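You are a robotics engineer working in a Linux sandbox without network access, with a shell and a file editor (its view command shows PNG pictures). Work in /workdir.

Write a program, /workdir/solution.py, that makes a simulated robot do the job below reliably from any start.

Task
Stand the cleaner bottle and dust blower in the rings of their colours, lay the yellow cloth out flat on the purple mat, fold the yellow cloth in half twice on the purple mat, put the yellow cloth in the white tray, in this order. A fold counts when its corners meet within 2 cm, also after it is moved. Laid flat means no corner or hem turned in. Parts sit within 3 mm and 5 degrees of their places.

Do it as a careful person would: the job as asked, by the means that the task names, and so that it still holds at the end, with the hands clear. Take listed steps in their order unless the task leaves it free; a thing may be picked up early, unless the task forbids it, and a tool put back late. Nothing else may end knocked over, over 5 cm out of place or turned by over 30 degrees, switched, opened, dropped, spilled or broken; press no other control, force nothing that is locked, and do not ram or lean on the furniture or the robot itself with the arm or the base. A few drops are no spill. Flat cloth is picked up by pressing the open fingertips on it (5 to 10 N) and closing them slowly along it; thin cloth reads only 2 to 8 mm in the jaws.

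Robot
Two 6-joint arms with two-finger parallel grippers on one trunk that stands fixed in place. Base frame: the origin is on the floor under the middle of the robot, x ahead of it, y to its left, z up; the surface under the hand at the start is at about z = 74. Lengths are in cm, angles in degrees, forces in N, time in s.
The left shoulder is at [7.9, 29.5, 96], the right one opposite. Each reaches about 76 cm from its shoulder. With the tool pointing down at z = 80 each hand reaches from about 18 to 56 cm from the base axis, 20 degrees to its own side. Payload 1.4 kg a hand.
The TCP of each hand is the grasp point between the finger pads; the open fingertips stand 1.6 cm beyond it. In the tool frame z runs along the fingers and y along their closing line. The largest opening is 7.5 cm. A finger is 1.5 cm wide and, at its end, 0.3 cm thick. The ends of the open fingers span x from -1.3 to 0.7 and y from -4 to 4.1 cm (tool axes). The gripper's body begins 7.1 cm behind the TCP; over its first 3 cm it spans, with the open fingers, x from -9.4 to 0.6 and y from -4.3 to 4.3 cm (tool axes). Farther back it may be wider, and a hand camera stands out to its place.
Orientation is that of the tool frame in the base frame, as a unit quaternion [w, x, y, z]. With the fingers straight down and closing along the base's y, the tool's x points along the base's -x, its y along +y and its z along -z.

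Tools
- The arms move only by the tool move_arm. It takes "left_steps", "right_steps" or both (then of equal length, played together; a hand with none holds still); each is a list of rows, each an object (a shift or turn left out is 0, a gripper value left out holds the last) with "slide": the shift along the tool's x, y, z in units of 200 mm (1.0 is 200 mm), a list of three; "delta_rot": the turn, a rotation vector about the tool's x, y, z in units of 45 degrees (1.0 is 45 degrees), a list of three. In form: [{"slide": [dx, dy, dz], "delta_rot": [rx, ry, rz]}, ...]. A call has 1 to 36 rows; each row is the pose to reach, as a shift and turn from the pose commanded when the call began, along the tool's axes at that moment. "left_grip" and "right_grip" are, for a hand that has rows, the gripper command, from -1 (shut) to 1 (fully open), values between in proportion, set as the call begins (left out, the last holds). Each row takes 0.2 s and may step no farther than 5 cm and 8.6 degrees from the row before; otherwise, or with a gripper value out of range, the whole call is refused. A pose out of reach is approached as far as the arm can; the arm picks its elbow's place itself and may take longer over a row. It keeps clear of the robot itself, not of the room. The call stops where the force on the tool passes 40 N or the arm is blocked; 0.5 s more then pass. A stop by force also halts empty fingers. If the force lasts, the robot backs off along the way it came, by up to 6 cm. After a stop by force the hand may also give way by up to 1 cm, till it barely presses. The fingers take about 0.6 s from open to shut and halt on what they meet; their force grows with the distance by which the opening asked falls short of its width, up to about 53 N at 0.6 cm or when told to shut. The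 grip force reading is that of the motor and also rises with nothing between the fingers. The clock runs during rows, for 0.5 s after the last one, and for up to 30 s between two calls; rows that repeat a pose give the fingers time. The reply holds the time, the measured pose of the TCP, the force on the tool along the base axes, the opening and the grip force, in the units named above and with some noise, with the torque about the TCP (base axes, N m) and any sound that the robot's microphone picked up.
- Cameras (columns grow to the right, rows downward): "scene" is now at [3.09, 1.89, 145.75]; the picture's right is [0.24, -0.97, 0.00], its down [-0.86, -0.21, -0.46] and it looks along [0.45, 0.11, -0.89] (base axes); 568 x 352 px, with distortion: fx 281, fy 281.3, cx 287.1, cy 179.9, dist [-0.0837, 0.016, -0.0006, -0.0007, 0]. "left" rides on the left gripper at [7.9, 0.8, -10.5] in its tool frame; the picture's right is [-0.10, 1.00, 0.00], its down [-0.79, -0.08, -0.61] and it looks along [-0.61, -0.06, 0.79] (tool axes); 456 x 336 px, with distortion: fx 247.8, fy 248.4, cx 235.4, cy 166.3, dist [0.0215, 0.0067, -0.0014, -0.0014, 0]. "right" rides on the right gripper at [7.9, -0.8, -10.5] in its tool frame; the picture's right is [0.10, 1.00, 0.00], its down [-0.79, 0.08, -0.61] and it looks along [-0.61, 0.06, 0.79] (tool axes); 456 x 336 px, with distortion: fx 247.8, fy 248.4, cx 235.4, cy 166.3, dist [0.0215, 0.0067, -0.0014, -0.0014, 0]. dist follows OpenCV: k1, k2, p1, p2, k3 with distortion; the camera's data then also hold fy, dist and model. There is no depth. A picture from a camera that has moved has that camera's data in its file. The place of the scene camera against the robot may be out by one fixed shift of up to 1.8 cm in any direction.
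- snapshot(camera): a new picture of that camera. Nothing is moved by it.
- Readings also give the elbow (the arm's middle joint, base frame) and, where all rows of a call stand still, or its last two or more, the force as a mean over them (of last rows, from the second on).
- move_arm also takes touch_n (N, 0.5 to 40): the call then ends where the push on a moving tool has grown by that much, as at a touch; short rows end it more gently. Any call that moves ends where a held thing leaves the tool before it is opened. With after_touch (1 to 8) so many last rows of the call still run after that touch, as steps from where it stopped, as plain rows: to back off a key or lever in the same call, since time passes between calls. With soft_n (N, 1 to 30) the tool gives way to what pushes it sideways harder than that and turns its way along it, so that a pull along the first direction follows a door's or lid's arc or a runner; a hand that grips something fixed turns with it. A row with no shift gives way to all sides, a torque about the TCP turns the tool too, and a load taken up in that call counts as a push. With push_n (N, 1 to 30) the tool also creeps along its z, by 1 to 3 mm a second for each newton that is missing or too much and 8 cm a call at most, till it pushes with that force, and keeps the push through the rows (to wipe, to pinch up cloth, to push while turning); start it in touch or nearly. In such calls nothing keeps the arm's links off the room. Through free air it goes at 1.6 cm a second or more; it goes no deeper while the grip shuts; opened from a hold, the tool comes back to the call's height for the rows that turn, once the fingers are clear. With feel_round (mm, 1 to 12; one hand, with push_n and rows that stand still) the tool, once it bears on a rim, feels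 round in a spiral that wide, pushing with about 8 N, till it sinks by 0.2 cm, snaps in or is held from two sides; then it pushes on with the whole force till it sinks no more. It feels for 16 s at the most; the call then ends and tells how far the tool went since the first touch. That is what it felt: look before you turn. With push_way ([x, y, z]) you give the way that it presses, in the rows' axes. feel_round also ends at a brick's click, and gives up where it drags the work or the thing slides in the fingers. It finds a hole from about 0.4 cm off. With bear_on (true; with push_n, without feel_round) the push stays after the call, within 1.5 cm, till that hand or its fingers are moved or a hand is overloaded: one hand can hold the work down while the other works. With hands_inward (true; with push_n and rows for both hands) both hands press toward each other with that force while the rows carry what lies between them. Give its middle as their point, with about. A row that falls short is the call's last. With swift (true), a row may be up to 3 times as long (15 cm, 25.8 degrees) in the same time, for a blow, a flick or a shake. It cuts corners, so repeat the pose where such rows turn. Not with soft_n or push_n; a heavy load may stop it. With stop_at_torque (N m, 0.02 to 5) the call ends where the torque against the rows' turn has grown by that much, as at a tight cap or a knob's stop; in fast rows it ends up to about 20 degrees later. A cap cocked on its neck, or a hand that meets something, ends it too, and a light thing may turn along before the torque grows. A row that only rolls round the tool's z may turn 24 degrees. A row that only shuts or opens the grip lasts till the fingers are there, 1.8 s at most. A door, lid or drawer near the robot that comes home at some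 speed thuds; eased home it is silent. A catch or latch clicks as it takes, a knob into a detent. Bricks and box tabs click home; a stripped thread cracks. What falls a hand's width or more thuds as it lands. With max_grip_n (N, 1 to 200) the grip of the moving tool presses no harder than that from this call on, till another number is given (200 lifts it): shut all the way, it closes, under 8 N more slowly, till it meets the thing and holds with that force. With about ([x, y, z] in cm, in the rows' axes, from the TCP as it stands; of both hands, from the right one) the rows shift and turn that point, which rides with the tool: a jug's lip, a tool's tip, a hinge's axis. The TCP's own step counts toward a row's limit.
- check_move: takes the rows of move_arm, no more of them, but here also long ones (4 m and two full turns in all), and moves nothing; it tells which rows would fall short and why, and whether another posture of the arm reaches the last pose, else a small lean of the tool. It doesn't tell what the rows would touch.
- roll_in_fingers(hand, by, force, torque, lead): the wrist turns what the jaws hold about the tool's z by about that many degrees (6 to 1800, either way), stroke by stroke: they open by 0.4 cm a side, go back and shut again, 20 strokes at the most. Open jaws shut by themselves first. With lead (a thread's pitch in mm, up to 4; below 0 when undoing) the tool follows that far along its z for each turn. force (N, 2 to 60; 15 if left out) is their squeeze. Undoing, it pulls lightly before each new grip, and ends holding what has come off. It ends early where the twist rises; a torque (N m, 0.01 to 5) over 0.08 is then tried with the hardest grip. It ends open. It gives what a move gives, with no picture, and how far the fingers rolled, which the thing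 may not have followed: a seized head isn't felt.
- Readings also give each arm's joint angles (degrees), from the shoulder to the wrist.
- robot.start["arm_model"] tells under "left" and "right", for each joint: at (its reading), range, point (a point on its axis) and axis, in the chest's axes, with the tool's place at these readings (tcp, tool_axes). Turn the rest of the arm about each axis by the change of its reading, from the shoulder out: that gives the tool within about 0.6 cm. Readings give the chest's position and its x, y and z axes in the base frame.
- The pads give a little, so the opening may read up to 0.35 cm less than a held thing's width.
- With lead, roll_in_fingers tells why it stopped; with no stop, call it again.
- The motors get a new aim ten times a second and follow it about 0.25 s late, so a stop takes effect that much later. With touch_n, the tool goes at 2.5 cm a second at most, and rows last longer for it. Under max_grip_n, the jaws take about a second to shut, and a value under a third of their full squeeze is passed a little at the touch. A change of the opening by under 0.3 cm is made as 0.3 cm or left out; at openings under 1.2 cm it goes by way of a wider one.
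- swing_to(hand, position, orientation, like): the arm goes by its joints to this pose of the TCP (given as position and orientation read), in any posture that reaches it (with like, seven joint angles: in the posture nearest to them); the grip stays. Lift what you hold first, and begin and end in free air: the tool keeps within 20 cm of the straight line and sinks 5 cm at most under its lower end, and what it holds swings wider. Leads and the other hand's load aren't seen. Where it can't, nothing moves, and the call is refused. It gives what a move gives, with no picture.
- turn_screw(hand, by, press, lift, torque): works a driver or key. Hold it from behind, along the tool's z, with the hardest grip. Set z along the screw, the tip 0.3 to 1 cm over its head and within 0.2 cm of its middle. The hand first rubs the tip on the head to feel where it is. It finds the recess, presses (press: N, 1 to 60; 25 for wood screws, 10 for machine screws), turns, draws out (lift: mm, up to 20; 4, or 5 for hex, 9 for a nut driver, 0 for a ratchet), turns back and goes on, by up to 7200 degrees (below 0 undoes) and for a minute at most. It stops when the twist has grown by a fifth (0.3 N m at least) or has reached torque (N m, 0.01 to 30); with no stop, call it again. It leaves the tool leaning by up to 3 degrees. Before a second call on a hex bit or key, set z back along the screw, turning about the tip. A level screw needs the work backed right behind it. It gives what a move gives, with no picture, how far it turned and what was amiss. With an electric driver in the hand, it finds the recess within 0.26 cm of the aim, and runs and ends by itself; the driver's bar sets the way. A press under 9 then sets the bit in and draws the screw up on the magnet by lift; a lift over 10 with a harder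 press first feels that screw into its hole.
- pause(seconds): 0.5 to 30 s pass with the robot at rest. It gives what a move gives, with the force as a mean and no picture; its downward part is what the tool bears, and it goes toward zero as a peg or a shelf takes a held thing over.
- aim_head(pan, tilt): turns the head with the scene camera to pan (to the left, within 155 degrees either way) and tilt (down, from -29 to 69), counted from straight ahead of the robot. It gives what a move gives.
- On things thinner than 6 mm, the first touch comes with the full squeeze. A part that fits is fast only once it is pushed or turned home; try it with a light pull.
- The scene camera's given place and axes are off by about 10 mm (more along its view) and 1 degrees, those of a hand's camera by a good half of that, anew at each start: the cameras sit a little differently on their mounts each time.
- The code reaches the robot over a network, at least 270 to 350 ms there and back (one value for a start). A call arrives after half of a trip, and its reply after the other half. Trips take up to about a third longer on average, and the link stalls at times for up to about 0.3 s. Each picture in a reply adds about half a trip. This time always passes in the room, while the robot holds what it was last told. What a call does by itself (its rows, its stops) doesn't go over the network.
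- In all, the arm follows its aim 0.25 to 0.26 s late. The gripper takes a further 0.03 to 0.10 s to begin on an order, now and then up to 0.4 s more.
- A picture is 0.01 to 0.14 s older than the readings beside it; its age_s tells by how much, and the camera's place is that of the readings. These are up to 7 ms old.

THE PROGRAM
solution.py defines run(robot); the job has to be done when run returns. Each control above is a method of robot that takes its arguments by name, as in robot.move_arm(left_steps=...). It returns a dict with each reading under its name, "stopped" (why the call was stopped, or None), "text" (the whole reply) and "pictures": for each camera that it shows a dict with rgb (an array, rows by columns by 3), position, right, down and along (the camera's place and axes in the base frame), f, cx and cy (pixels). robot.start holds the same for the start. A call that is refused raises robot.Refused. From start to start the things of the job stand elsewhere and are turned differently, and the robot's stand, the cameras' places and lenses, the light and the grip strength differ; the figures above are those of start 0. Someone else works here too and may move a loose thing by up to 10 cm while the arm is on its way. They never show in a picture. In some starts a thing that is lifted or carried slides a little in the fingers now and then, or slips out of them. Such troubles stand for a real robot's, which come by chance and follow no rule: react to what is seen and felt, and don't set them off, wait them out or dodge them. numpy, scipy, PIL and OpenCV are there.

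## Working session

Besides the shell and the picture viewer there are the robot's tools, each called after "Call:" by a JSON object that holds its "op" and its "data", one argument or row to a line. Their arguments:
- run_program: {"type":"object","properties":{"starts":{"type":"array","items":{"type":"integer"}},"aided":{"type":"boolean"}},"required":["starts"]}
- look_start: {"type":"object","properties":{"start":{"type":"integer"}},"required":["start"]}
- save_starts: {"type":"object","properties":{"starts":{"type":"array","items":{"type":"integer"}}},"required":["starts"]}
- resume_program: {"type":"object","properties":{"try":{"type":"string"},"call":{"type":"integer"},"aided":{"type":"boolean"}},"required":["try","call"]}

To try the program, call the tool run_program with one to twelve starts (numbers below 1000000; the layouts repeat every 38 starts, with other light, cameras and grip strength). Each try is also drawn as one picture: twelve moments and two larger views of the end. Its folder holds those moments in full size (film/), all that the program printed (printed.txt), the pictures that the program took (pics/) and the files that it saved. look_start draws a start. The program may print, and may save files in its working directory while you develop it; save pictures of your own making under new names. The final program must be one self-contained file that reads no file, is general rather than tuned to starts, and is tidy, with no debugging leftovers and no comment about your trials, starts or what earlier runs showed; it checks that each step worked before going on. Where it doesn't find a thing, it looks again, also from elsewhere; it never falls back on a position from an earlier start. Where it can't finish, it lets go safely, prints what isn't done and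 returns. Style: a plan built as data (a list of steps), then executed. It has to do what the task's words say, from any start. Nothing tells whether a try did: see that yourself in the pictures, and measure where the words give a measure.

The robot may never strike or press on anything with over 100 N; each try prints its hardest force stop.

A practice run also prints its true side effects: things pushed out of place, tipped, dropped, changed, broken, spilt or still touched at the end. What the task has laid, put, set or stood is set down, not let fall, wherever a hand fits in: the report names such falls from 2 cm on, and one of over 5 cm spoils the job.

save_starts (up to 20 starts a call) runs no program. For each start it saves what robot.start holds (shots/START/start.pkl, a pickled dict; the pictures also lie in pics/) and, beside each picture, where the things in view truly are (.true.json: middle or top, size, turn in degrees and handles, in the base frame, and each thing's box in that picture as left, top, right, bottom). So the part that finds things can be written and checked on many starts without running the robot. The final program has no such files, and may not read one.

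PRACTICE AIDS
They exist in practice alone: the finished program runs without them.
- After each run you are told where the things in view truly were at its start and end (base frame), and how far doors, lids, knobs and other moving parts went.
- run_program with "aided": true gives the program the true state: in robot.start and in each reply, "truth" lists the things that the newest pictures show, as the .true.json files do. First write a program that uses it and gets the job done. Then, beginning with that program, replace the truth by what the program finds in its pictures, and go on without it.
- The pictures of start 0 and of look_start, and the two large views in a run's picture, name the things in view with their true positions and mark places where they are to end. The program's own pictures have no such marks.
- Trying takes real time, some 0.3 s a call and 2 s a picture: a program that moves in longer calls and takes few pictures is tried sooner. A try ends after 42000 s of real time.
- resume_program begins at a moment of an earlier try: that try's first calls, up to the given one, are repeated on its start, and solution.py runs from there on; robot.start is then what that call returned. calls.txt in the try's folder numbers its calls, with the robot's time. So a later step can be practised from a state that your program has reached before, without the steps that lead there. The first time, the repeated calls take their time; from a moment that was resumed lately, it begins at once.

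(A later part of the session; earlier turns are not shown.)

```bash
cd /workdir && cat src/80_cloth.py
```

```text
# ---------------------------------------------------------------- handling the cloth

SIGN = {"left": 1, "right": -1}
PINCH = 4.0             # the opening from which the cloth is pinched up
EDGE_DEPTH = 1.45       # from a hem to the middle of a pinch that has one finger beyond the hem
TIP_DEPTH = 2.8         # from a tip to the middle of a pinch that has both fingers on the cloth
INSET = 1.6             # along a hem, from its end to a pinch
EMPTY = 0.08            # the opening under which the jaws hold nothing


class Draper:
    """Pinches up the cloth, carries it over the mat and lets go of it."""

    def __init__(self, worker):
        self.worker = worker
        self.rig, self.survey, self.arms = worker.rig, worker.survey, worker.arms
        self.held = set()

    def survey_bench(self):
        """Looks at the cloth and chooses the line along which it is laid: before the robot, on the mat, clear of the tray."""
        view = self.worker.overview()
        self.worker.locate_tray(view)
        x, y = self.survey.to_mat(np.mean([arm.linkage.base for arm in self.arms.values()], 0))
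        tray = self.survey.to_mat(self.worker.tray[0])[1] - TRAY[1] / 2
        middle = min(np.clip(y, -4.5, 2), tray - SIDE / 2 - 2)
        self.origin = np.array([x - 6, middle])
        self.near, self.wall, self.tray_side = -MAT[0] / 2 - self.origin[0], -52 - middle, tray - middle
        return Sheet(view, self.survey)

    def spot(self, ahead, aside):
        return self.survey.from_mat(self.origin + [ahead, aside])

    def on_bench(self, point):
        return self.survey.to_mat(point) - self.origin

    def on_mat(self, points):
        return bool(np.all(np.abs(self.survey.to_mat(points)) < MAT / 2))

    def above(self, point, height, axes):
        """Fingertips at a height over a point."""
        return at(point, self.worker.table + height), axes

    def tips(self, hand, ahead, aside, height, yaw, lean=8.0):
        """Fingertips over a spot of the bench; the yaw counts from its forward way and is kept within the wrist's range."""
        spot = self.spot(ahead, aside)
        way = self.arms[hand].bearing_to(spot)
        return self.above(spot, height, facing(way + np.clip(wrap(self.survey.mat_yaw + yaw - way), -105, 105), lean))

    def touching(self, point, axes, height):
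        """The tool's pose that has the fingertips at a height over a point."""
        return at(point, self.worker.table + height) - TIP * axes[:, 2], axes

    def place_of(self, hand):
        return self.worker.tips(hand)[0][:2]

    def height(self, hand):
        position, axes = self.arms[hand].pose
        return position[2] + TIP * axes[2, 2] - self.worker.table

    def sheet(self, camera="scene", height=0.2):
        return Sheet(self.survey.look(camera), self.survey, height)

    def postures(self, hand, point, ridge, lean=8, twists=(0, 15, -15, 30, -30), both_ways=True):
        """Ways to pinch at a point so that the pinched ridge runs along a way, the best first: merit and the tool's axes."""
        options = []
        for yaw in (0, 180)[:1 + both_ways]:
            for twist in twists:
                for tilt in {lean, -20, -8, 0, 16, 24, 31, 38, 44}:
                    axes = facing(bearing(ridge) + yaw + twist, tilt)
                    margin = self.worker.margin(hand, [self.touching(point, axes, height) for height in (0, 7)])
                    options.append((min(margin, 1.5) - 0.03 * abs(twist) - 0.01 * abs(tilt - lean) - 0.001 * yaw, axes))
        return sorted(options, key=lambda option: -option[0])

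    def pair_postures(self, points, ridges, **wishes):
        """Merit and axes of the best way for both hands to pinch at once."""
        options = [[(merit, axes, self.arms[hand].balls(self.touching(points[hand], axes, 0)))
                    for merit, axes in self.postures(hand, points[hand], ridges[hand], **wishes)[:14]] for hand in HANDS]
        pairs = [((a[0], b[0], min(room_between(a[2], b[2]) - ARMS_APART, 1.5)), a[1], b[1]) for a in options[0] for b in options[1]]
        merits, *axes = max(pairs, key=lambda pair: 2 * min(pair[0]) + sum(pair[0]))
        return min(merits), dict(zip(HANDS, axes))

    def hover(self, hand, point, axes, height=6.0):
        """Brings the opened fingers over a point."""
        if not self.worker.travel(hand, self.touching(point, axes, height), opening=PINCH, hold=1, max_grip_n=200):
            raise Setback(f"the {hand} hand does not get at the yellow cloth")

    def bear_down(self, hands, force, shifts=None, **options):
        """Keeps the fingertips pressed on the table, at rest or while they slide."""
        down = unit(np.mean([self.arms[hand].told[1].T @ -UP for hand in hands], 0))
        self.rig.move({hand: shifted(self.arms[hand].goal, at(shifts[hand], 0) if shifts else 0) for hand in hands},
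                      step=0.8, push_n=force, push_way=down.tolist(), **options)

    def settle(self, hands, force):
        """Lowers the fingertips till they bear on what is under them."""
        for _ in range(4):
            before = {hand: self.height(hand) for hand in hands}
            self.bear_down(hands, force, hold=3)
            if all(before[hand] - self.height(hand) < 0.3 for hand in hands):
                return

    def pinch(self, points, axes, tries=2):
        """Presses the open fingertips on the cloth and closes them along it; where that leaves them empty, harder."""
        for force in (6, 10)[:tries]:
            for height, step in ((2.4, 2), (0.7, 0.8)):
                self.rig.move({hand: self.touching(points[hand], axes[hand], height) for hand in points}, step=step, exact=True)
            self.settle(points, force)
            self.bear_down(points, force, hold=7, opening=0)
            self.held.update(points)
            if not self.worker.sweep({hand: [self.above(self.place_of(hand), 1.8, axes[hand])] for hand in points}, step=1):
                self.rig.grip(points, 0)
            points = {hand: points[hand] for hand in points if self.arms[hand].gap < EMPTY}
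            if not points:
                return
            self.held.difference_update(points)
            self.rig.grip(points, PINCH + 1)
        raise Setback("the fingers came up empty")

    def pinch_tip(self, hand, sheet, index):
        """Pinches a tip of the outline after a look at it from close by."""
        tip, inward, _ = sheet.corner(index)
        axes = self.postures(hand, tip + TIP_DEPTH * inward, inward)[0][1]
        self.hover(hand, tip + TIP_DEPTH * inward, axes)
        sheet = self.sheet(hand)
        tip, inward, _ = sheet.corner(sheet.extreme(-inward, tip))
        self.pinch({hand: tip + TIP_DEPTH * inward}, {hand: axes})

    @staticmethod
    def hem_grips(corners, hems):
        """Where the hands pinch a hem that runs anticlockwise from the left one's corner, and the ways along it."""
        ridges = {"left": hems["left"][0], "right": hems["right"][1]}
        return {hand: corners[hand] + INSET * ridges[hand] + SIGN[hand] * EDGE_DEPTH * left_of(ridges[hand]) for hand in HANDS}, ridges

    def hem_postures(self, corners, hems):
        return self.pair_postures(*self.hem_grips(corners, hems), twists=(0, 12, -12), both_ways=False)

    def pinch_hem(self, corners, hems, tries=2):
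        """Pinches both ends of a hem from its edge; gives the corners as the hands' cameras saw them."""
        points, axes = self.hem_grips(corners, hems)[0], self.hem_postures(corners, hems)[1]
        seen = {}
        for hand in HANDS:
            self.hover(hand, points[hand], axes[hand])
            seen[hand] = self.sheet(hand).corner_near(corners[hand], hems[hand], 2.5)
        self.pinch(self.hem_grips(seen, hems)[0], axes, tries)
        return seen

    def carry(self, ways, **options):
        if not self.worker.sweep(ways, **options) or any(self.arms[hand].gap < EMPTY for hand in self.held):
            raise Setback("the yellow cloth did not come along")

    def rise(self, hands, height=8.0):
        self.held.difference_update(hands)
        self.worker.sweep({hand: [shifted(self.worker.tips(hand), up * UP) for up in (1.5, height)] for hand in hands})

    def lower(self, hands, height):
        self.worker.sweep({hand: [self.above(self.place_of(hand), height, self.worker.tips(hand)[1])] for hand in hands},
                          step=0.6, exact=True)

    def release(self, *hands):
        """Sets the fingertips on the table and opens them there, which spreads the pinched ridge."""
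        self.lower(hands, -0.2)
        self.rig.grip(hands, PINCH)
        self.rise(hands)

    def put_down(self):
        """Lays down whatever the hands still hold, and gets them clear of it."""
        holding = [hand for hand in HANDS if hand in self.held and self.arms[hand].gap >= EMPTY]
        for hand in HANDS:
            if hand not in holding and length(self.arms[hand].pose[0] - self.worker.parked(hand)[0]) > 2:
                self.rig.grip([hand], PINCH)
                self.rise([hand], max(2, 10 - self.height(hand)))
                self.worker.park(hand)
        if holding:
            middle = self.on_bench(np.mean([self.place_of(hand) for hand in holding], 0))
            shift = self.spot(*np.clip(middle, (32, self.wall + 28), (52, self.tray_side - 18))) - self.spot(*middle)
            self.worker.sweep({hand: [self.above(self.place_of(hand) + shift, height, self.worker.tips(hand)[1])
                                      for height in (max(self.height(hand), 7), 2)] for hand in holding})
            self.release(*holding)
        self.held.clear()

    def apart(self):
        return length(self.place_of("left") - self.place_of("right"))


class Spreader(Draper):
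    """Lays the cloth out flat."""

    def trail(self):
        """Lets the cloth hang from the right hand and trails it over the bench; a corner ends farthest from the hand."""
        start = np.array([38.0, min(self.tray_side - 11, 17)])
        way = heading(-math.degrees(math.asin(min((start[1] - self.wall - 11) / 54, 1))))
        start[0] -= 14 * way[0]
        lifted = (self.on_bench(self.place_of("right")) + start) / 2
        self.carry({"right": [self.tips("right", *lifted, 36, 30), self.tips("right", *start, 52, 60)]}, step=2.8, hold=4)
        self.carry({"right": [self.tips("right", *(start + far * way), height, yaw)
                              for far, height, yaw in ((1, 47, 60), (38, 8, 50), (54, 3, 45))]})

    def fetch(self, sheet, index):
        """Lifts the cloth with the left hand and lays it where the right one gets at it."""
        self.pinch_tip("left", sheet, index)
        here = self.on_bench(self.place_of("left"))
        self.carry({"left": [self.tips("left", *here, 20, -20), self.tips("left", 34, min(here[1], 12), 46, -30),
                             self.tips("left", 34, 6, 30, -30), self.tips("left", 36, -10, 3, -40)]})
        self.release("left")

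    def reachable_tips(self, hand, sheet):
        return [index for index in sheet.tips() if self.postures(hand, *sheet.corner(index)[:2])[0][0] > 0.6]

    def carry_pair(self, stations, **options):
        """Carries the cloth between both hands; a station gives ahead, aside, height, their distance and their yaw inward."""
        self.carry({hand: [self.tips(hand, ahead, aside + sign * span / 2, height, -sign * yaw)
                           for ahead, aside, height, span, yaw in stations] for hand, sign in SIGN.items()}, **options)

    def middle(self):
        return self.on_bench((self.place_of("left") + self.place_of("right")) / 2)

    def lay_forward(self, span):
        """Hangs the cloth up near the robot and lays it down away from it: its free hem ends near and clean."""
        near, aside = max(self.near + 2, 25), min(self.tray_side - 12 - span / 2, 0)
        half_way = (self.middle() + [near + 6, aside]) / 2
        self.carry_pair([(*half_way, 18, min(span, self.apart()) - 1, 45), (near + 3, aside, 39, span - 0.5, 45),
                         (near, aside, 37, span, 45)], hold=4)
        self.carry_pair([(near, aside, 34, span, 45), (near + 27, aside, 7, span, 30), (62, aside, 2, span, 10),
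                         (63, aside, 1.5, span - 0.6, 10)])
        self.release(*HANDS)

    def lay_backward(self, span):
        """Hangs the cloth up far from the robot, lays it down toward it and strokes the held corners out."""
        end = max(self.near + 9, 33)
        half_way = (self.middle() + [58, 0]) / 2
        self.carry_pair([(*half_way, 20, span - 0.5, 90), (60, 0, 39, span, 90), (68, 0, 39, span, 90)], hold=4)
        self.carry_pair([(67, 0, 34, span, 90), (end + 8, 0, 6, span, 90), (end + 1, 0, 2.5, span, 90), (end, 0, 2, span - 0.4, 90)])
        self.lower(HANDS, 0.3)
        self.bear_down(HANDS, 5, hold=3)
        stroke = {hand: self.spot(-6, 0.5 * sign) - self.spot(0, 0) for hand, sign in SIGN.items()}
        self.bear_down(HANDS, 5, stroke, hold=1, opening=PINCH)
        self.rise(HANDS)

    def open_out(self, sheet, attempt):
        """Gets a corner of the heap into the right hand, a shoulder into the left one, and lays the cloth down by them."""
        tips = self.reachable_tips("right", sheet)
        if not tips:
            tips = self.reachable_tips("left", sheet)
            if not tips:
                raise Setback("no hand gets at the yellow cloth")
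            return self.fetch(sheet, tips[attempt % len(tips)])
        index = tips[attempt % len(tips)]
        for last in (False, True):
            self.pinch_tip("right", sheet, index)
            self.trail()
            sheet, held = self.sheet(), self.place_of("right")
            distances = length(sheet.points - held)
            index = distances.argmax()
            if last or distances[index] > DIAGONAL - 9:
                break
            self.release("right")
        options = []
        for side in (1, -1):
            way = side * left_of(unit(sheet.points[index] - held))
            shoulder = sheet.points[np.where((distances > 25) & (distances < SIDE), sheet.points @ way, -np.inf).argmax()]
            along = unit(held - shoulder)
            point = shoulder - 2.4 * way + 1.5 * along
            merit, axes = self.postures("left", point, along)[0]
            options.append((min((shoulder - held) @ way, 10) + 3 * merit, point, axes))
        _, point, axes = max(options, key=lambda option: option[0])
        self.hover("left", point, axes)
        self.pinch({"left": point}, {"left": axes})
        self.lay_forward(self.apart())

    def hems_of(self, sheet):
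        """Stretches of the outline that may be whole hems, the cleanest first: their flaw and the indices of their ends."""
        tips, found = sheet.tips(), []
        for first in tips:
            for last in tips:
                span = length(sheet.points[first] - sheet.points[last])
                if 24 < span < SIDE + 2 and sheet.bulge(first, last) < 6:
                    angles = sum(max(abs(sheet.corner(index)[2] - 95) - 15, 0) for index in (first, last))
                    found.append((max(SIDE - 2 - span, 0) + max(sheet.bulge(first, last) - 1.6, 0) + angles / 10, first, last))
        return sorted(found)

    def lay_by_clean_hem(self, sheet):
        """Lays the cloth down by a clean hem, if there is one that the hands can pinch from its edge."""
        for flaw, *ends in self.hems_of(sheet):
            corners = dict(zip(HANDS, sheet.points[ends]))
            hems = {hand: sheet.hems(index, 6) for hand, index in zip(HANDS, ends)}
            if flaw < 1 and self.hem_postures(corners, hems)[0] > 0:
                self.pinch_hem(corners, hems)
                self.lay_backward(min(self.apart() + 2, SIDE - 2 * INSET))
                return True
        return False

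    def lay_by_tips(self, sheet):
        """Lays the cloth down by the best two neighbouring tips that the hands get at."""
        options = []
        for flaw, *ends in self.hems_of(sheet)[:5]:
            ends.sort(key=lambda index: -self.on_bench(sheet.points[index])[1])
            tips, ridges, _ = (dict(zip(HANDS, values)) for values in zip(*map(sheet.corner, ends)))
            merit, axes = self.pair_postures({hand: tips[hand] + TIP_DEPTH * ridges[hand] for hand in HANDS}, ridges,
                                             twists=(0, 25, -25, 50, -50, 75, -75))
            if merit > -1:
                options.append((flaw - 2 * merit, tips, ridges, axes))
        if not options:
            return False
        _, tips, ridges, axes = min(options, key=lambda option: option[0])
        points = {}
        for hand in HANDS:
            self.hover(hand, tips[hand] + TIP_DEPTH * ridges[hand], axes[hand])
            close = self.sheet(hand)
            points[hand] = close.points[close.extreme(-ridges[hand], tips[hand])] + TIP_DEPTH * ridges[hand]
        self.pinch(points, axes)
        self.lay_forward(min(self.apart() + 1, SIDE - 1.4 * TIP_DEPTH))
        return True

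    def is_flat(self, sheet):
        """Whether the cloth lies flat on the mat, where it can be folded."""
        quad = Quad(sheet, self.survey.mat_yaw)
        ahead, aside = self.on_bench(quad.middle)
        return (quad.measures(SIDE, SIDE, 1.1) and quad.ragged < 1.0 and quad.blunt < 1.3 and self.on_mat(quad.corners) and
                40 < ahead < 51 and abs(aside) < 4 and abs(wrap(bearing(quad.ahead) - self.survey.mat_yaw)) < 12)

    def spread(self):
        heaps = 0
        for _ in range(14):
            try:
                sheet = self.survey_bench()
                if self.is_flat(sheet):
                    return
                if not (sheet.share > 0.6 and (self.lay_by_clean_hem(sheet) or self.lay_by_tips(sheet))):
                    heaps += 1
                    self.open_out(sheet, heaps - 1)
            except Setback:
                self.put_down()
        raise Trouble("the yellow cloth does not lie flat")
```

```bash
cd /workdir && cat src/85_fold.py src/90_plan.py && cat dev/y.py
```

```text
HALF = SIDE / 2 - 0.3       # the width of a folded half


class Folder(Draper):
    """Folds the flat cloth twice and draws it into the tray."""

    def lying(self, depth, width, leeway, what):
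        """The edges of the cloth, if it lies on the mat with these measures."""
        quad = Quad(self.survey_bench(), self.survey.mat_yaw)
        if not (quad.measures(depth, width, leeway) and quad.ragged < 2 and self.on_mat(quad.corners)):
            raise Setback(f"the yellow cloth does not lie {what} on the mat")
        return quad

    def pat(self, places, way, stack):
        """Lets go, strokes the freed edge over to its place with the rear finger and pats it down."""
        opening = 3.0
        self.rig.grip(places, opening)
        self.held.clear()
        self.worker.sweep({hand: [self.above(place + (opening / 2 - short) * way, stack + height, self.worker.tips(hand)[1])
                                  for short, height in ((1.7, 0.6), (0.7, 0.3))] for hand, place in places.items()},
                          step=0.8, exact=True)
        self.settle(places, 3)
        self.rise(places)

    def far_corners(self, quad, guess, reach):
        """The far corners as the hands' cameras see them; one that is hidden is taken to have moved like the other."""
        shifts = {}
        for hand, k in (("left", 2), ("right", 1)):
            try:
                shifts[hand] = self.sheet(hand).corner_near(guess[hand], quad.hems(k), reach, on_mat=True) - guess[hand]
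            except Setback:
                pass
        return {hand: guess[hand] + shifts.get(hand, shifts.get(other(hand), 0)) for hand in HANDS}

    def fold_away(self):
        """Takes the near hem with both hands and lays it on the far one."""
        quad = self.lying(SIDE, SIDE, 1.6, "flat")
        self.pinch_hem({"left": quad.corners[3], "right": quad.corners[0]}, {"left": quad.hems(3), "right": quad.hems(0)}, tries=1)
        span = self.apart() + 0.2
        # Lifting the near hem draws the far one toward the robot, to where the hands reach it well.
        drawn = np.clip(self.on_bench(quad.corners[1:3].mean(0))[0] - 52, 6.5, 11.5)
        far = {"left": quad.corners[2] - drawn * quad.ahead, "right": quad.corners[1] - drawn * quad.ahead}
        leans = {hand: next((lean for lean in (20, 14, 8, 2, -4) if self.worker.margin(hand, [
            self.touching(far[hand] - short * quad.ahead - sign * 0.8 * quad.left, facing(bearing(-sign * quad.left), lean), height)
            for short, height in ((0, 0), (0, 5), (4, 3), (8, 6))]) > 1.2), -10) for hand, sign in SIGN.items()}

        def hands_at(corners, *stations):
            left = unit(corners["left"] - corners["right"])
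            middle = (corners["left"] + corners["right"]) / 2 - 0.3 * left
            return {hand: [self.above(middle + short * left_of(left) + sign * span / 2 * left, height, facing(bearing(-sign * left), leans[hand]))
                           for short, height in stations] for hand, sign in SIGN.items()}

        self.carry(hands_at({"left": quad.corners[3], "right": quad.corners[0]}, (-EDGE_DEPTH, drawn + 7.6)), step=2)
        for station, reach in (((17, 12.5), 4), ((8, 6), 3)):
            self.carry(hands_at(far, station), step=2, hold=1)
            far = self.far_corners(quad, far, reach)
        self.carry(hands_at(far, (4.6, 3.2), (2.6, 1.1)), step=1.6, hold=1)
        self.pat({hand: far[hand] - 0.8 * sign * quad.left for hand, sign in SIGN.items()}, quad.ahead, 0.5)
        self.lying(HALF, SIDE, 1.7, "folded")

    def pinch_left_edge(self, place, along, lean):
        """Pinches all layers of an edge that has the cloth on its right."""
        inward = -left_of(along)
        axes = self.postures("left", place + EDGE_DEPTH * inward, along, lean, twists=(0,), both_ways=False)[0][1]
        self.hover("left", place + EDGE_DEPTH * inward, axes)
        place = place + (EDGE_DEPTH - 0.15 + self.sheet("left", 0.3).edge_offset(place, inward, 2.5)) * inward
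        self.pinch({"left": place}, {"left": axes}, tries=1)
        return place, axes

    def fold_across(self):
        """Takes the left end of the strip and lays it on the right one."""
        quad = self.lying(HALF, SIDE, 1.7, "folded")
        inset = 5.3
        place, axes = self.pinch_left_edge(quad.corners[2] + inset * quad.hems(2)[0], quad.ahead, 25)
        drawn = np.clip(self.tray_side - 5 - self.on_bench(place)[1], 0, 3)
        self.carry({"left": [self.above(place + drawn * quad.left, 11, axes)]})
        guess = quad.corners[1] + (drawn + 4) * quad.left
        corner = self.sheet().corner_near(guess, quad.hems(1), 4, on_mat=True)
        edge, axes = corner + inset * quad.hems(1)[1], facing(bearing(quad.ahead), 38)
        self.carry({"left": [self.above(edge + 17 * quad.left, 13, axes)]}, step=2)
        self.carry({"left": [self.above(edge + short * quad.left, height, axes) for short, height in ((4.4, 3.9), (2.4, 1.8))]},
                   step=1.6, hold=1)
        self.pat({"left": edge - 0.5 * quad.left}, -quad.left, 1.0)
        self.brush(Quad(self.survey_bench(), self.survey.mat_yaw))
        self.lying(HALF, HALF, 2.2, "folded twice")

    def brush(self, quad):
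        """Strokes over the corner that hung free in the second fold and lands turned in."""
        way = heading(bearing(quad.ahead) - 120)
        corner, axes = quad.corners[0] + 1.4 * quad.ahead, facing(bearing(-way), 10)
        self.hover("right", corner - 13 * way, axes)
        self.worker.sweep({"right": [self.above(corner - far * way, height, axes)
                                     for far, height in ((13, 2.4), (10, 1.9), (-2, 1.9), (-3, 6))]}, step=1.2, exact=True)

    def in_compartment(self):
        """Whether the folded cloth lies in the tray's large compartment."""
        middle, yaw = self.worker.in_tray(CLOTH_SPOT), self.worker.tray[1]
        quad = Quad(Sheet(self.worker.overview(), self.survey, TRAY_FLOOR + 0.4), yaw)
        inside = np.abs((quad.corners - middle[:2]) @ turn([0, 0, yaw])[:2, :2]).max() < COMPARTMENT / 2 + 0.5
        return inside and quad.measures(HALF, HALF, 2.8)

    def draw_into_tray(self):
        """Draws the cloth by its last fold over the tray's rim, so that its layers stay together."""
        worker, quad = self.worker, self.lying(HALF, HALF, 2.2, "folded twice")
        place, axes = self.pinch_left_edge(quad.corners[2:].mean(0), quad.ahead, 10)
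        way = [(worker.in_tray((CLOTH_SPOT[0], aside), height), facing(worker.tray[1], 10))
               for aside, height in ((-20, 6), (-15, 8), (-3, 8), (3, 5), (7.6, 2.6), (8.4, 1.8))]
        ahead = [tips for tips in way if (tips[0][:2] - place) @ quad.left > 3]
        self.carry({"left": [self.above(place + quad.left, 2, axes)] + ahead}, step=1.5, hold=1)
        self.rig.grip(["left"], 3)
        self.rise(["left"], 10)
        if not self.in_compartment():
            raise Setback("the yellow cloth does not lie folded in the tray")


# ---------------------------------------------------------------- the plan

# What is to be done, by whom and how, and how many steps to go back after a setback.
Step = collections.namedtuple("Step", "words hand act arguments back")
PLAN = [Step("stand the cleaner bottle in the blue ring", Stander, Stander.stand, (BOTTLE,), 0),
        Step("stand the dust blower in the red ring", Stander, Stander.stand, (BLOWER,), 0),
        Step("lay the yellow cloth flat on the mat", Spreader, Spreader.spread, (), 0),
        Step("fold the yellow cloth in half", Folder, Folder.fold_away, (), 1),
        Step("fold the yellow cloth in half again", Folder, Folder.fold_across, (), 2),
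        Step("put the yellow cloth in the tray", Folder, Folder.draw_into_tray, (), 3)]
SETBACKS = 4


def run(robot):
    worker = Worker(robot)
    crafts = {kind: kind(worker) for kind in (Stander, Spreader, Folder)}
    done, setbacks = 0, 0
    try:
        worker.calibrate()
        while done < len(PLAN):
            step = PLAN[done]
            try:
                getattr(crafts[step.hand], step.act.__name__)(*step.arguments)
                done += 1
            except Setback as setback:
                crafts[step.hand].put_down()
                setbacks += 1
                if setbacks > SETBACKS:
                    raise Trouble(setback)
                done -= step.back
    except (Trouble, robot.Refused) as trouble:
        print(f"Stopped: {trouble}. Not done: {'; '.join(step.words for step in PLAN[done:])}.")
    worker.park()
def corners_now(d, tag='c'):
    peek(tag); return true_cloth()[0]
def true_quad(d):
    C = corners_now(d)[:, :2]; m = C.mean(0)
    return C[[np.argmax((C - m) @ heading(a)) for a in (-135, -45, 45, 135)]]
def mid_fold(d, P, way=-1, inset=1.5, lean=8, lift=20.5, end=None, drag=4):
    "P: near right, far right, far left, near left"
    mids = {'right': P[:2].mean(0), 'left': P[2:].mean(0)}; left = unit(mids['left'] - mids['right'])
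    points = {h: mids[h] - s * inset * left for h, s in SIGN.items()}
    axes = {h: facing(bearing(-s * left), lean) for h, s in SIGN.items()}
    for h in HANDS: d.hover(h, points[h], axes[h])
    d.pinch(points, axes, 1); span = d.apart(); x0, y0 = d.on_bench((d.place_of("left") + d.place_of("right")) / 2)
    def st(*S): return {h: [d.above(d.spot(x, y + s * (span + e) / 2), z, facing(d.survey.mat_yaw - 90 * s, lean)) for x, y, z, e in S] for h, s in SIGN.items()}
    end = end or (33 if way < 0 else 50); top = end - way * (17.7 + drag)
    d.carry(st((x0, y0, 10, 0), ((x0 + top) / 2, 0, lift, 0.2), (top - 2 * way, 0, lift, 0.2)), step=2, hold=2)
    dbg('hanging', corners_now(d, 'hang').round(1).tolist())
    d.carry(st((top, 0, 17, 0.2), (top + way * 13, 0, 5, 0.2), (end - way, 0, 2, 0.2), (end, 0, 1.5, 0)), step=1.6, hold=1)
    corners_now(d, 'laid'); dbg('laid', gaps_text(1))
    d.rig.grip(HANDS, 3); d.rise(HANDS); d.worker.park(); corners_now(d, 'fold1'); dbg('== FOLD1', gaps_text(1))
```

```bash
cd /workdir && cat dev/x.py dev/hooks.py dev/b.sh dev/s.sh dev/g.py dev/seq.py dev/e33.py dev/e32.py dev/e31.py; ls runs | tail -30
```

```text
import traceback
def true_cloth():
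    c = next((t for t in LOG[-1][2].get('truth', []) if 'cloth' in t['name']), None)
    return (own(c['own_corners']), c) if c else (None, None)
def gaps_text(kind):
    C, c = true_cloth()
    if C is None: return ''
    D = length(C[:, None] - C[None])
    if kind == 1:
        pairs = min((((0, 1), (2, 3)), ((0, 3), (1, 2))), key=lambda p: max(D[q] for q in p))
        out = []
        for a, b in sorted(pairs, key=lambda q: -C[q[0], 1]):
            if C[a, 2] < C[b, 2]: a, b = b, a
            out.append('%.2f (%.1f %.1f %.1f)' % (D[a, b], *(C[a] - C[b])))
        return 'max %.2f  L %s R %s' % (max(D[q] for q in pairs), *out)
    m = C.mean(0) * [1, 1, 0]
    return 'max %.2f ' % D.max() + ' '.join('(%.1f %.1f %.1f)' % tuple(p - m) for p in C[np.argsort(-C[:, 2])])
def quad_text(s, q):
    t = 'sides %s ragged %.1f blunt %.1f mid %s yaw %.0f' % (q.sides.round(1), q.ragged, q.blunt, s.on_bench(q.middle).round(1), bearing(q.ahead) - s.survey.mat_yaw)
    return t
_sb = Setback.__init__
def _setback(self, *a):
    f = sys._getframe(1); names = []
    while f and len(names) < 4: names.append(f.f_code.co_name); f = f.f_back
    dbg('  !! SETBACK', *a, '<'.join(names)); Exception.__init__(self, *a)
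Setback.__init__ = _setback
def _init(s, r, robot):
    if not WORK: WORK.append(s)
after(Worker, '__init__', _init)
def _stood(s, r, thing):
    dbg('== stood', thing.name, 't=%.0f' % now())
    if thing is BLOWER: WORK.append(1); save_state(s.worker, 'stood')
after(Stander, 'stand', _stood)
def announce(cls, *names):
    for n in names: before(cls, n, lambda s, *a, n=n, **k: dbg('-- %s' % n, short([x for x in a if isinstance(x, (float, int, str))]), 't=%.0f' % now()))
announce(Spreader, 'trail', 'fetch', 'lay_forward', 'lay_backward', 'open_out')
announce(Draper, 'put_down')
announce(Folder, 'fold_away', 'fold_across', 'brush', 'draw_into_tray')
after(Draper, 'pinch', lambda s, r, points, axes, *a, **k: dbg('   pinched', ' '.join('%s %s yaw %.0f lean %.0f gap %.2f' % (h, s.on_bench(p).round(1), wrap(bearing(axes[h][:2, 1]) - 90), math.degrees(math.acos(-axes[h][2, 2])), s.arms[h].gap) for h, p in points.items())))
def _flat(s, r, sheet):
    q = Quad(sheet, s.survey.mat_yaw); dbg('   flat?', r, 'share %.2f' % sheet.share, quad_text(s, q))
    if r: dbg('== FLAT t=%.0f' % now(), cloth_text(true_cloth()[1]) if true_cloth()[1] else ''); save_state(s.worker, 'flat')
after(Spreader, 'is_flat', _flat)
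after(Spreader, 'hems_of', lambda s, r, sheet: dbg('   hems', ' '.join('%.1f:%s-%s' % (f, s.on_bench(sheet.points[a]).round(), s.on_bench(sheet.points[b]).round()) for f, a, b in r[:3])))
_lying = Folder.lying
def lying(s, depth, width, leeway, what):
    caller = sys._getframe(1).f_code.co_name
    TAG[0] = what.replace(' ', '_'); sb = s.survey_bench
    def spy():
        sheet = sb(); dbg('   lying', what, quad_text(s, Quad(sheet, s.survey.mat_yaw)))
        if (caller, what) == ('fold_away', 'folded'): dbg('== FOLD1', gaps_text(1))
        if (caller, what) == ('fold_across', 'folded twice'): dbg('== FOLD2', gaps_text(2))
        return sheet
    s.survey_bench = spy
    try: return _lying(s, depth, width, leeway, what)
    finally: del s.survey_bench
Folder.lying = lying
before(Folder, 'brush', lambda s, q: dbg('   unbrushed', gaps_text(2)))
after(Folder, 'in_compartment', lambda s, r: dbg('== TRAY', r, gaps_text(2), 't=%.0f' % now()))
def _corner(s, r, place, hems, reach, on_mat=False):
    C, c = true_cloth()
    if C is not None:
        k = length(C[:, :2] - r).argmin(); dbg('   corner', LOG[-1][1].get('camera'), 'guess off', (place - C[k, :2]).round(1), 'seen off', (r - C[k, :2]).round(2), 'z %.1f' % C[k, 2])
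after(Sheet, 'corner_near', _corner)
def resumed(robot, state):
    w = load_state(robot, state); WORK.append(1)
    for a in w.arms.values(): a.told = a.read; a.adrift = True
    w.rig.move({h: a.goal for h, a in w.arms.items()})
    return w
def run_number(): return int(os.getcwd().split('/')[-1].split('_')[0])
whole = run
def guarded(f):
    def run(robot):
        try: f(robot)
        except (Trouble, Setback) as e: dbg('TROUBLE', e); peek('trouble')
        except Exception: dbg('CRASH', traceback.format_exc())
        finally: dbg('== END t=%.0f' % now()); dump(robot, TAGS)
    return run


import pickle, time, sys, os
TAGS = []; TAG = [None]; WORK = []
LOG = []
OUT = open('dbg.txt', 'w')
np.set_printoptions(suppress=True, linewidth=220, precision=2)
def dbg(*a): print('[%d]' % len(LOG), *a, file=OUT, flush=True)
_call = Rig.call
def _logged(self, name, **kw):
    t0 = time.time()
    r = _call(self, name, **kw)
    LOG.append((name, {k: (v if not k.endswith('_steps') else len(v)) for k, v in kw.items()}, {k: v for k, v in r.items() if k != 'text'}, time.time() - t0))
    if name == 'snapshot':
        f = sys._getframe(1); names = []
        while f and len(names) < 1:
            if f.f_code.co_name not in ('look', 'sheet', 'overview', 'g', 'call', '<lambda>'): names.append(f.f_code.co_name)
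            f = f.f_back
        TAGS.append((TAG[0] or names[0], len(LOG))); TAG[0] = None
        c = next((t for t in r.get('truth', []) if 'cloth' in t['name']), None)
        if c and kw['camera'] == 'scene' and WORK and WORK[0].tray and WORK[1:]: dbg('  <%s>' % TAGS[-1][0], cloth_text(c))
    for k, v in r.items():
        if 'out of reach' in k: dbg('   REACH', k[:10], v[:120])
    if r.get('stopped') and not (kw.get('touch_n') and 'as much as was asked' in r['stopped']): dbg('   STOPPED', r['stopped'][:150])
    return r
Rig.call = _logged
def truth(robot, key, top=False):
    for r in [l[2] for l in LOG[::-1]] + [robot.start]:
        for t in r.get('truth', []):
            if key in t['name'] and ('top' in t) == top: return t
def dump(robot, extra=None):
    pickle.dump(dict(start=robot.start, log=LOG, extra=extra), open('log.pkl', 'wb'))
def short(v):
    if isinstance(v, Shape): return v.name
    if isinstance(v, View): return '<%s>' % getattr(v, 'name', '')
    if isinstance(v, np.ndarray):
        if v.shape == (3, 3): return 'R(z=%s)' % v[:, 2].round(2)
        return str(v.round(2)) if v.size < 13 else '<%s>' % (v.shape,)
    if isinstance(v, (tuple, list)): return '(' + ', '.join(short(x) for x in v[:6]) + ')'
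    if isinstance(v, dict): return '{' + ', '.join(f'{short(k)}: {short(x)}' for k, x in v.items()) + '}'
    if isinstance(v, (float, np.floating)): return '%.2f' % v
    return str(v)[:40]
def trace(cls, *names, args=False):
    for name in names:
        def make(f, name):
            def g(self, *a, **k):
                t0 = time.process_time(); r = f(self, *a, **k)
                dbg(name, short(a) if args else '', '->', short(r), '(%.1fs)' % (time.process_time() - t0) if time.process_time() - t0 > 1 else ''); return r
            return g
        setattr(cls, name, make(getattr(cls, name), name))
def save_state(w, name):
    sv = w.survey
    pickle.dump(dict(state=sv.state, prior=sv.prior, mounts=sv.mounts, tray=w.tray, poses={t.name: p for t, p in w.poses.items()}, told={h: a.told for h, a in w.arms.items()},
                     start={k: v for k, v in w.rig.robot.start.items() if k in ('arm_model', 'chest position')}, call=len(LOG)), open(name + '.pkl', 'wb'))
    dbg('saved', name)
def load_state(robot, path):
    S = pickle.load(open('/workdir/runs/' + path + '.pkl', 'rb'))
    robot.start.update(S['start'])
    w = Worker(robot); sv = w.survey; sv.state, sv.prior, sv.mounts, w.tray = S['state'], S['prior'], S['mounts'], S['tray']
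    for t in RINGS:
        if t.name in S['poses']: w.poses[t] = S['poses'][t.name]
    for h, a in w.arms.items(): a.offsets = sv.state[sv.PARTS[h]][:6]; a.told = S['told'][h]
    return w
def now(): return next((l[2]['t'] for l in LOG[::-1] if 't' in l[2]), 0)
def own(C):
    w = WORK[0]; tm = truth(w.rig.robot, 'mat', True); C = np.array(C, float)
    return at(w.survey.from_mat((C[:, :2] - tm['top'][:2]) @ turn([0, 0, 45 * round(w.survey.mat_yaw / 45)])[:2, :2]), C[:, 2] - 74) if tm else C
def cloth_text(c):
    C = own(c['own_corners'])
    return 't=%.0f open %.2f top %.1f ' % (now(), c['lies_open'], c['top_z'] - 74) + ' '.join('(%.1f %.1f %.1f)' % tuple(p) for p in C) + ' sides ' + str(length(C - np.roll(C, -1, 0)).round(1))
def peek(tag, cam='scene'):
    TAG[0] = tag; return WORK[0].survey.look(cam)
def after(cls, name, f):
    old = getattr(cls, name)
    def g(self, *a, **k):
        r = old(self, *a, **k); f(self, r, *a, **k); return r
    setattr(cls, name, g)
def before(cls, name, f):
    old = getattr(cls, name)
    def g(self, *a, **k):
        f(self, *a, **k); return old(self, *a, **k)
    setattr(cls, name, g)
def start_number(): return int(os.getcwd().split('start')[-1])
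def watch_margin(w, ways, **k):
    for h, way in ways.items():
        rows = in_steps([w.tips(h)], zip(way), 4, 20); m = [w.margin(h, [w.reaching(h, r[0])]) for r in rows]
        if min(m) < 0.3: dbg('   margin', h, '%.1f' % min(m), 'at', rows[int(np.argmin(m))][0][0])
before(Worker, 'sweep', watch_margin)
#!/bin/bash
cd /workdir; cat src/*.py dev/hooks.py dev/x.py dev/y.py dev/$1.py > solution.py; python -m py_compile solution.py && echo built
#!/bin/bash
# short log of runs
for r in "$@"; do echo "#### $r"; grep -E "^\[[0-9]+\] (--|==|  !!|   flat\?|   STOPPED|   REACH|   lying|CRASH|TROUBLE|   unbr)" runs/$r/dbg.txt | grep -v "stood\|trail" | sed -e 's/the commanded pose is now.*//' -e 's/stopped in row//' -e 's/ragged/r/; s/blunt/b/; s/share//; s/sides//; s/False/F/' | cut -c1-150; done
# usage: g.py run [xscale] [ccols] [substring filters]: montage of tagged pictures
import sys,pickle,numpy as np
sys.path.insert(0,'/workdir/dev')
from mont import mont
scale=.75; cols=4; runs=[]; filt=[]
for a in sys.argv[1:]:
    if a[0]=='x' and a[1] in '.0123': scale=float(a[1:])
    elif a[0]=='c' and a[1:].isdigit(): cols=int(a[1:])
    elif '_start' in a: runs.append(a)
    else: filt.append(a)
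ims=[];labs=[]
for run in runs:
    D=pickle.load(open(f'/workdir/runs/{run}/log.pkl','rb')); L=D['log']
    for tag,n in D['extra']:
        c=L[n-1][1]['camera']
        if filt and not any((f==tag+':'+c or f==tag or (f.endswith('*') and tag.startswith(f[:-1])) or f==':'+c) for f in filt): continue
        im=L[n-1][2]['pictures'][c]['rgb']
        ims.append(np.ascontiguousarray(np.array(__import__('cv2').resize(im[40:280,122:448],(456,336))) if c=='scene' else im[::-1,::-1])); labs.append(f'{run[9:]} {n} {tag}')
mont(ims,'/workdir/view/a.png',cols,scale,labs)
# usage: seq.py N runs...: first N bench pictures of each run, one row each
import sys,pickle,numpy as np,cv2
sys.path.insert(0,'/workdir/dev')
from mont import mont
N=int(sys.argv[1]); ims=[];labs=[]; skip=int(sys.argv[2])
for run in sys.argv[3:]:
    D=pickle.load(open(f'/workdir/runs/{run}/log.pkl','rb')); L=D['log']
    P=[(t,n) for t,n in D['extra'] if L[n-1][1]['camera']=='scene' and t in('survey_bench','flat','folded','folded_twice','in_compartment','spy','trouble')][skip:skip+N]
    for t,n in P:
        im=L[n-1][2]['pictures']['scene']['rgb']; ims.append(np.ascontiguousarray(cv2.resize(im[70:270,170:420],(375,300),interpolation=cv2.INTER_CUBIC))); labs.append(f'{run[9:]} {n}')
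    for _ in range(N-len(P)): ims.append(np.zeros((300,375,3),np.uint8)); labs.append('')
mont(ims,'/workdir/view/a.png',N,min(1,1900/375/N),labs)
def go(robot):
    w = resumed(robot, '052_start0/stood'); d = Folder(w); d.survey_bench(); P = true_quad(d)
    h = 'right'; inward = unit(P[2] - P[0])
    def state(tag):
        C = corners_now(d); k = length(C[:, :2] - P[0]).argmin(); dbg('>>', tag, C[k].round(2), 'sides', length(C[k] - C[[k - 1, (k + 1) % 4]]).round(2)); return C[k, :2]
    def look(tag):
        w.travel(h, d.touching(P[0] + 2 * inward, facing(bearing(inward) + 60, 35), 3), opening=7.5); peek(tag, h)
    def press(tag, depth, opening, force, secs, reopen=None, slide=None):
        c = state('before ' + tag); axes = facing(bearing(inward) + 90, 5); p = c + depth * inward
        w.travel(h, d.touching(p, axes, 4), opening=opening, hold=1)
        d.rig.move({h: d.touching(p, axes, .7)}, step=.8, exact=True); d.settle([h], force)
        if reopen: d.bear_down([h], force, hold=6, opening=reopen)
        if slide: d.bear_down([h], force, {h: -slide * inward}, hold=1)
        for _ in range(max(1, secs // 6)): d.bear_down([h], force, hold=min(secs * 5, 30))
        d.rise([h], 5); look(tag)
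    look('start')
    press('tip1s', 0.7, 0, 6, 1); press('tip24s', 0.7, 0, 10, 24); press('flanks', 1.9, 2.5, 10, 12); press('spread', 2.0, 0, 10, 6, reopen=4); state('end')
run = guarded(go)
def go(robot):
    w = resumed(robot, '052_start0/stood'); d = Folder(w); d.survey_bench()
    mid_fold(d, true_quad(d), way=(-1, 1)[run_number() % 2])
run = guarded(go)
def edge_pinch(d, h, place, along, gather, beyond=0.8, force=6, lean=8, **kw):
    "along: way the hand faces"
    inward = SIGN[h] * left_of(along); axes = facing(bearing(along), lean); opening = gather + beyond
    mid = lambda p: p + (gather - opening / 2) * inward
    d.worker.travel(h, d.touching(mid(place), axes, 5), opening=opening, hold=1, max_grip_n=200)
    place = place + d.sheet(h).edge_offset(place, inward, 2.5) * inward
    for height, step in ((2.0, 2), (0.7, 0.8)): d.rig.move({h: d.touching(mid(place), axes, height)}, step=step, exact=True)
    d.settle([h], force); p, a = d.arms[h].pose
    dbg('  landed off %.2f h %.2f gap %.2f' % (((p + TIP * a[:, 2])[:2] - mid(place)) @ inward, d.height(h), d.arms[h].gap))
    peek('down%.1f' % gather, h)
    d.bear_down([h], force, hold=7, opening=0, **kw); g0 = d.arms[h].gap
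    d.worker.sweep({h: [d.above(d.place_of(h), 2, axes), d.above(d.place_of(h) + 2 * inward, 7, axes)]}, step=1.5)
    peek('up%.1f' % gather, h); dbg('gather', gather, h, 'gap', g0, d.arms[h].gap)
    d.worker.sweep({h: [d.above(place + 0.2 * inward, 1.5, axes)]}); d.lower([h], 0.0); d.rig.grip([h], 3); d.rise([h], 6); peek('after%.1f' % gather, h)
def go(robot):
    w = resumed(robot, '052_start8/stood'); d = Spreader(w); sheet = d.survey_bench(); q = Quad(sheet, 0); dbg(q.corners)
    for h, k, gs in (('left', 3, (1.0, 1.5, 2.0)), ('right', 0, (1.25, 1.75, 2.5))):
        along = q.hems(k)[0 if h == 'left' else 1]
        for i, g in enumerate(gs):
            edge_pinch(d, h, q.corners[k] + (1.6 + 6 * i) * along, along, g)
        w.park(); peek('done')
run = guarded(go)
040_start0
041_start0
042_start0
043_start0
044_start0
045_start0
046_start0
047_start0
048_start0
049_start0
050_start0
051_start0
052_start0
052_start1
052_start10
052_start2
052_start27
052_start3
052_start4
052_start5
052_start6
052_start7
052_start8
052_start9
053_start8
054_start0
055_start0
056_start0
057_start0
058_start0
```

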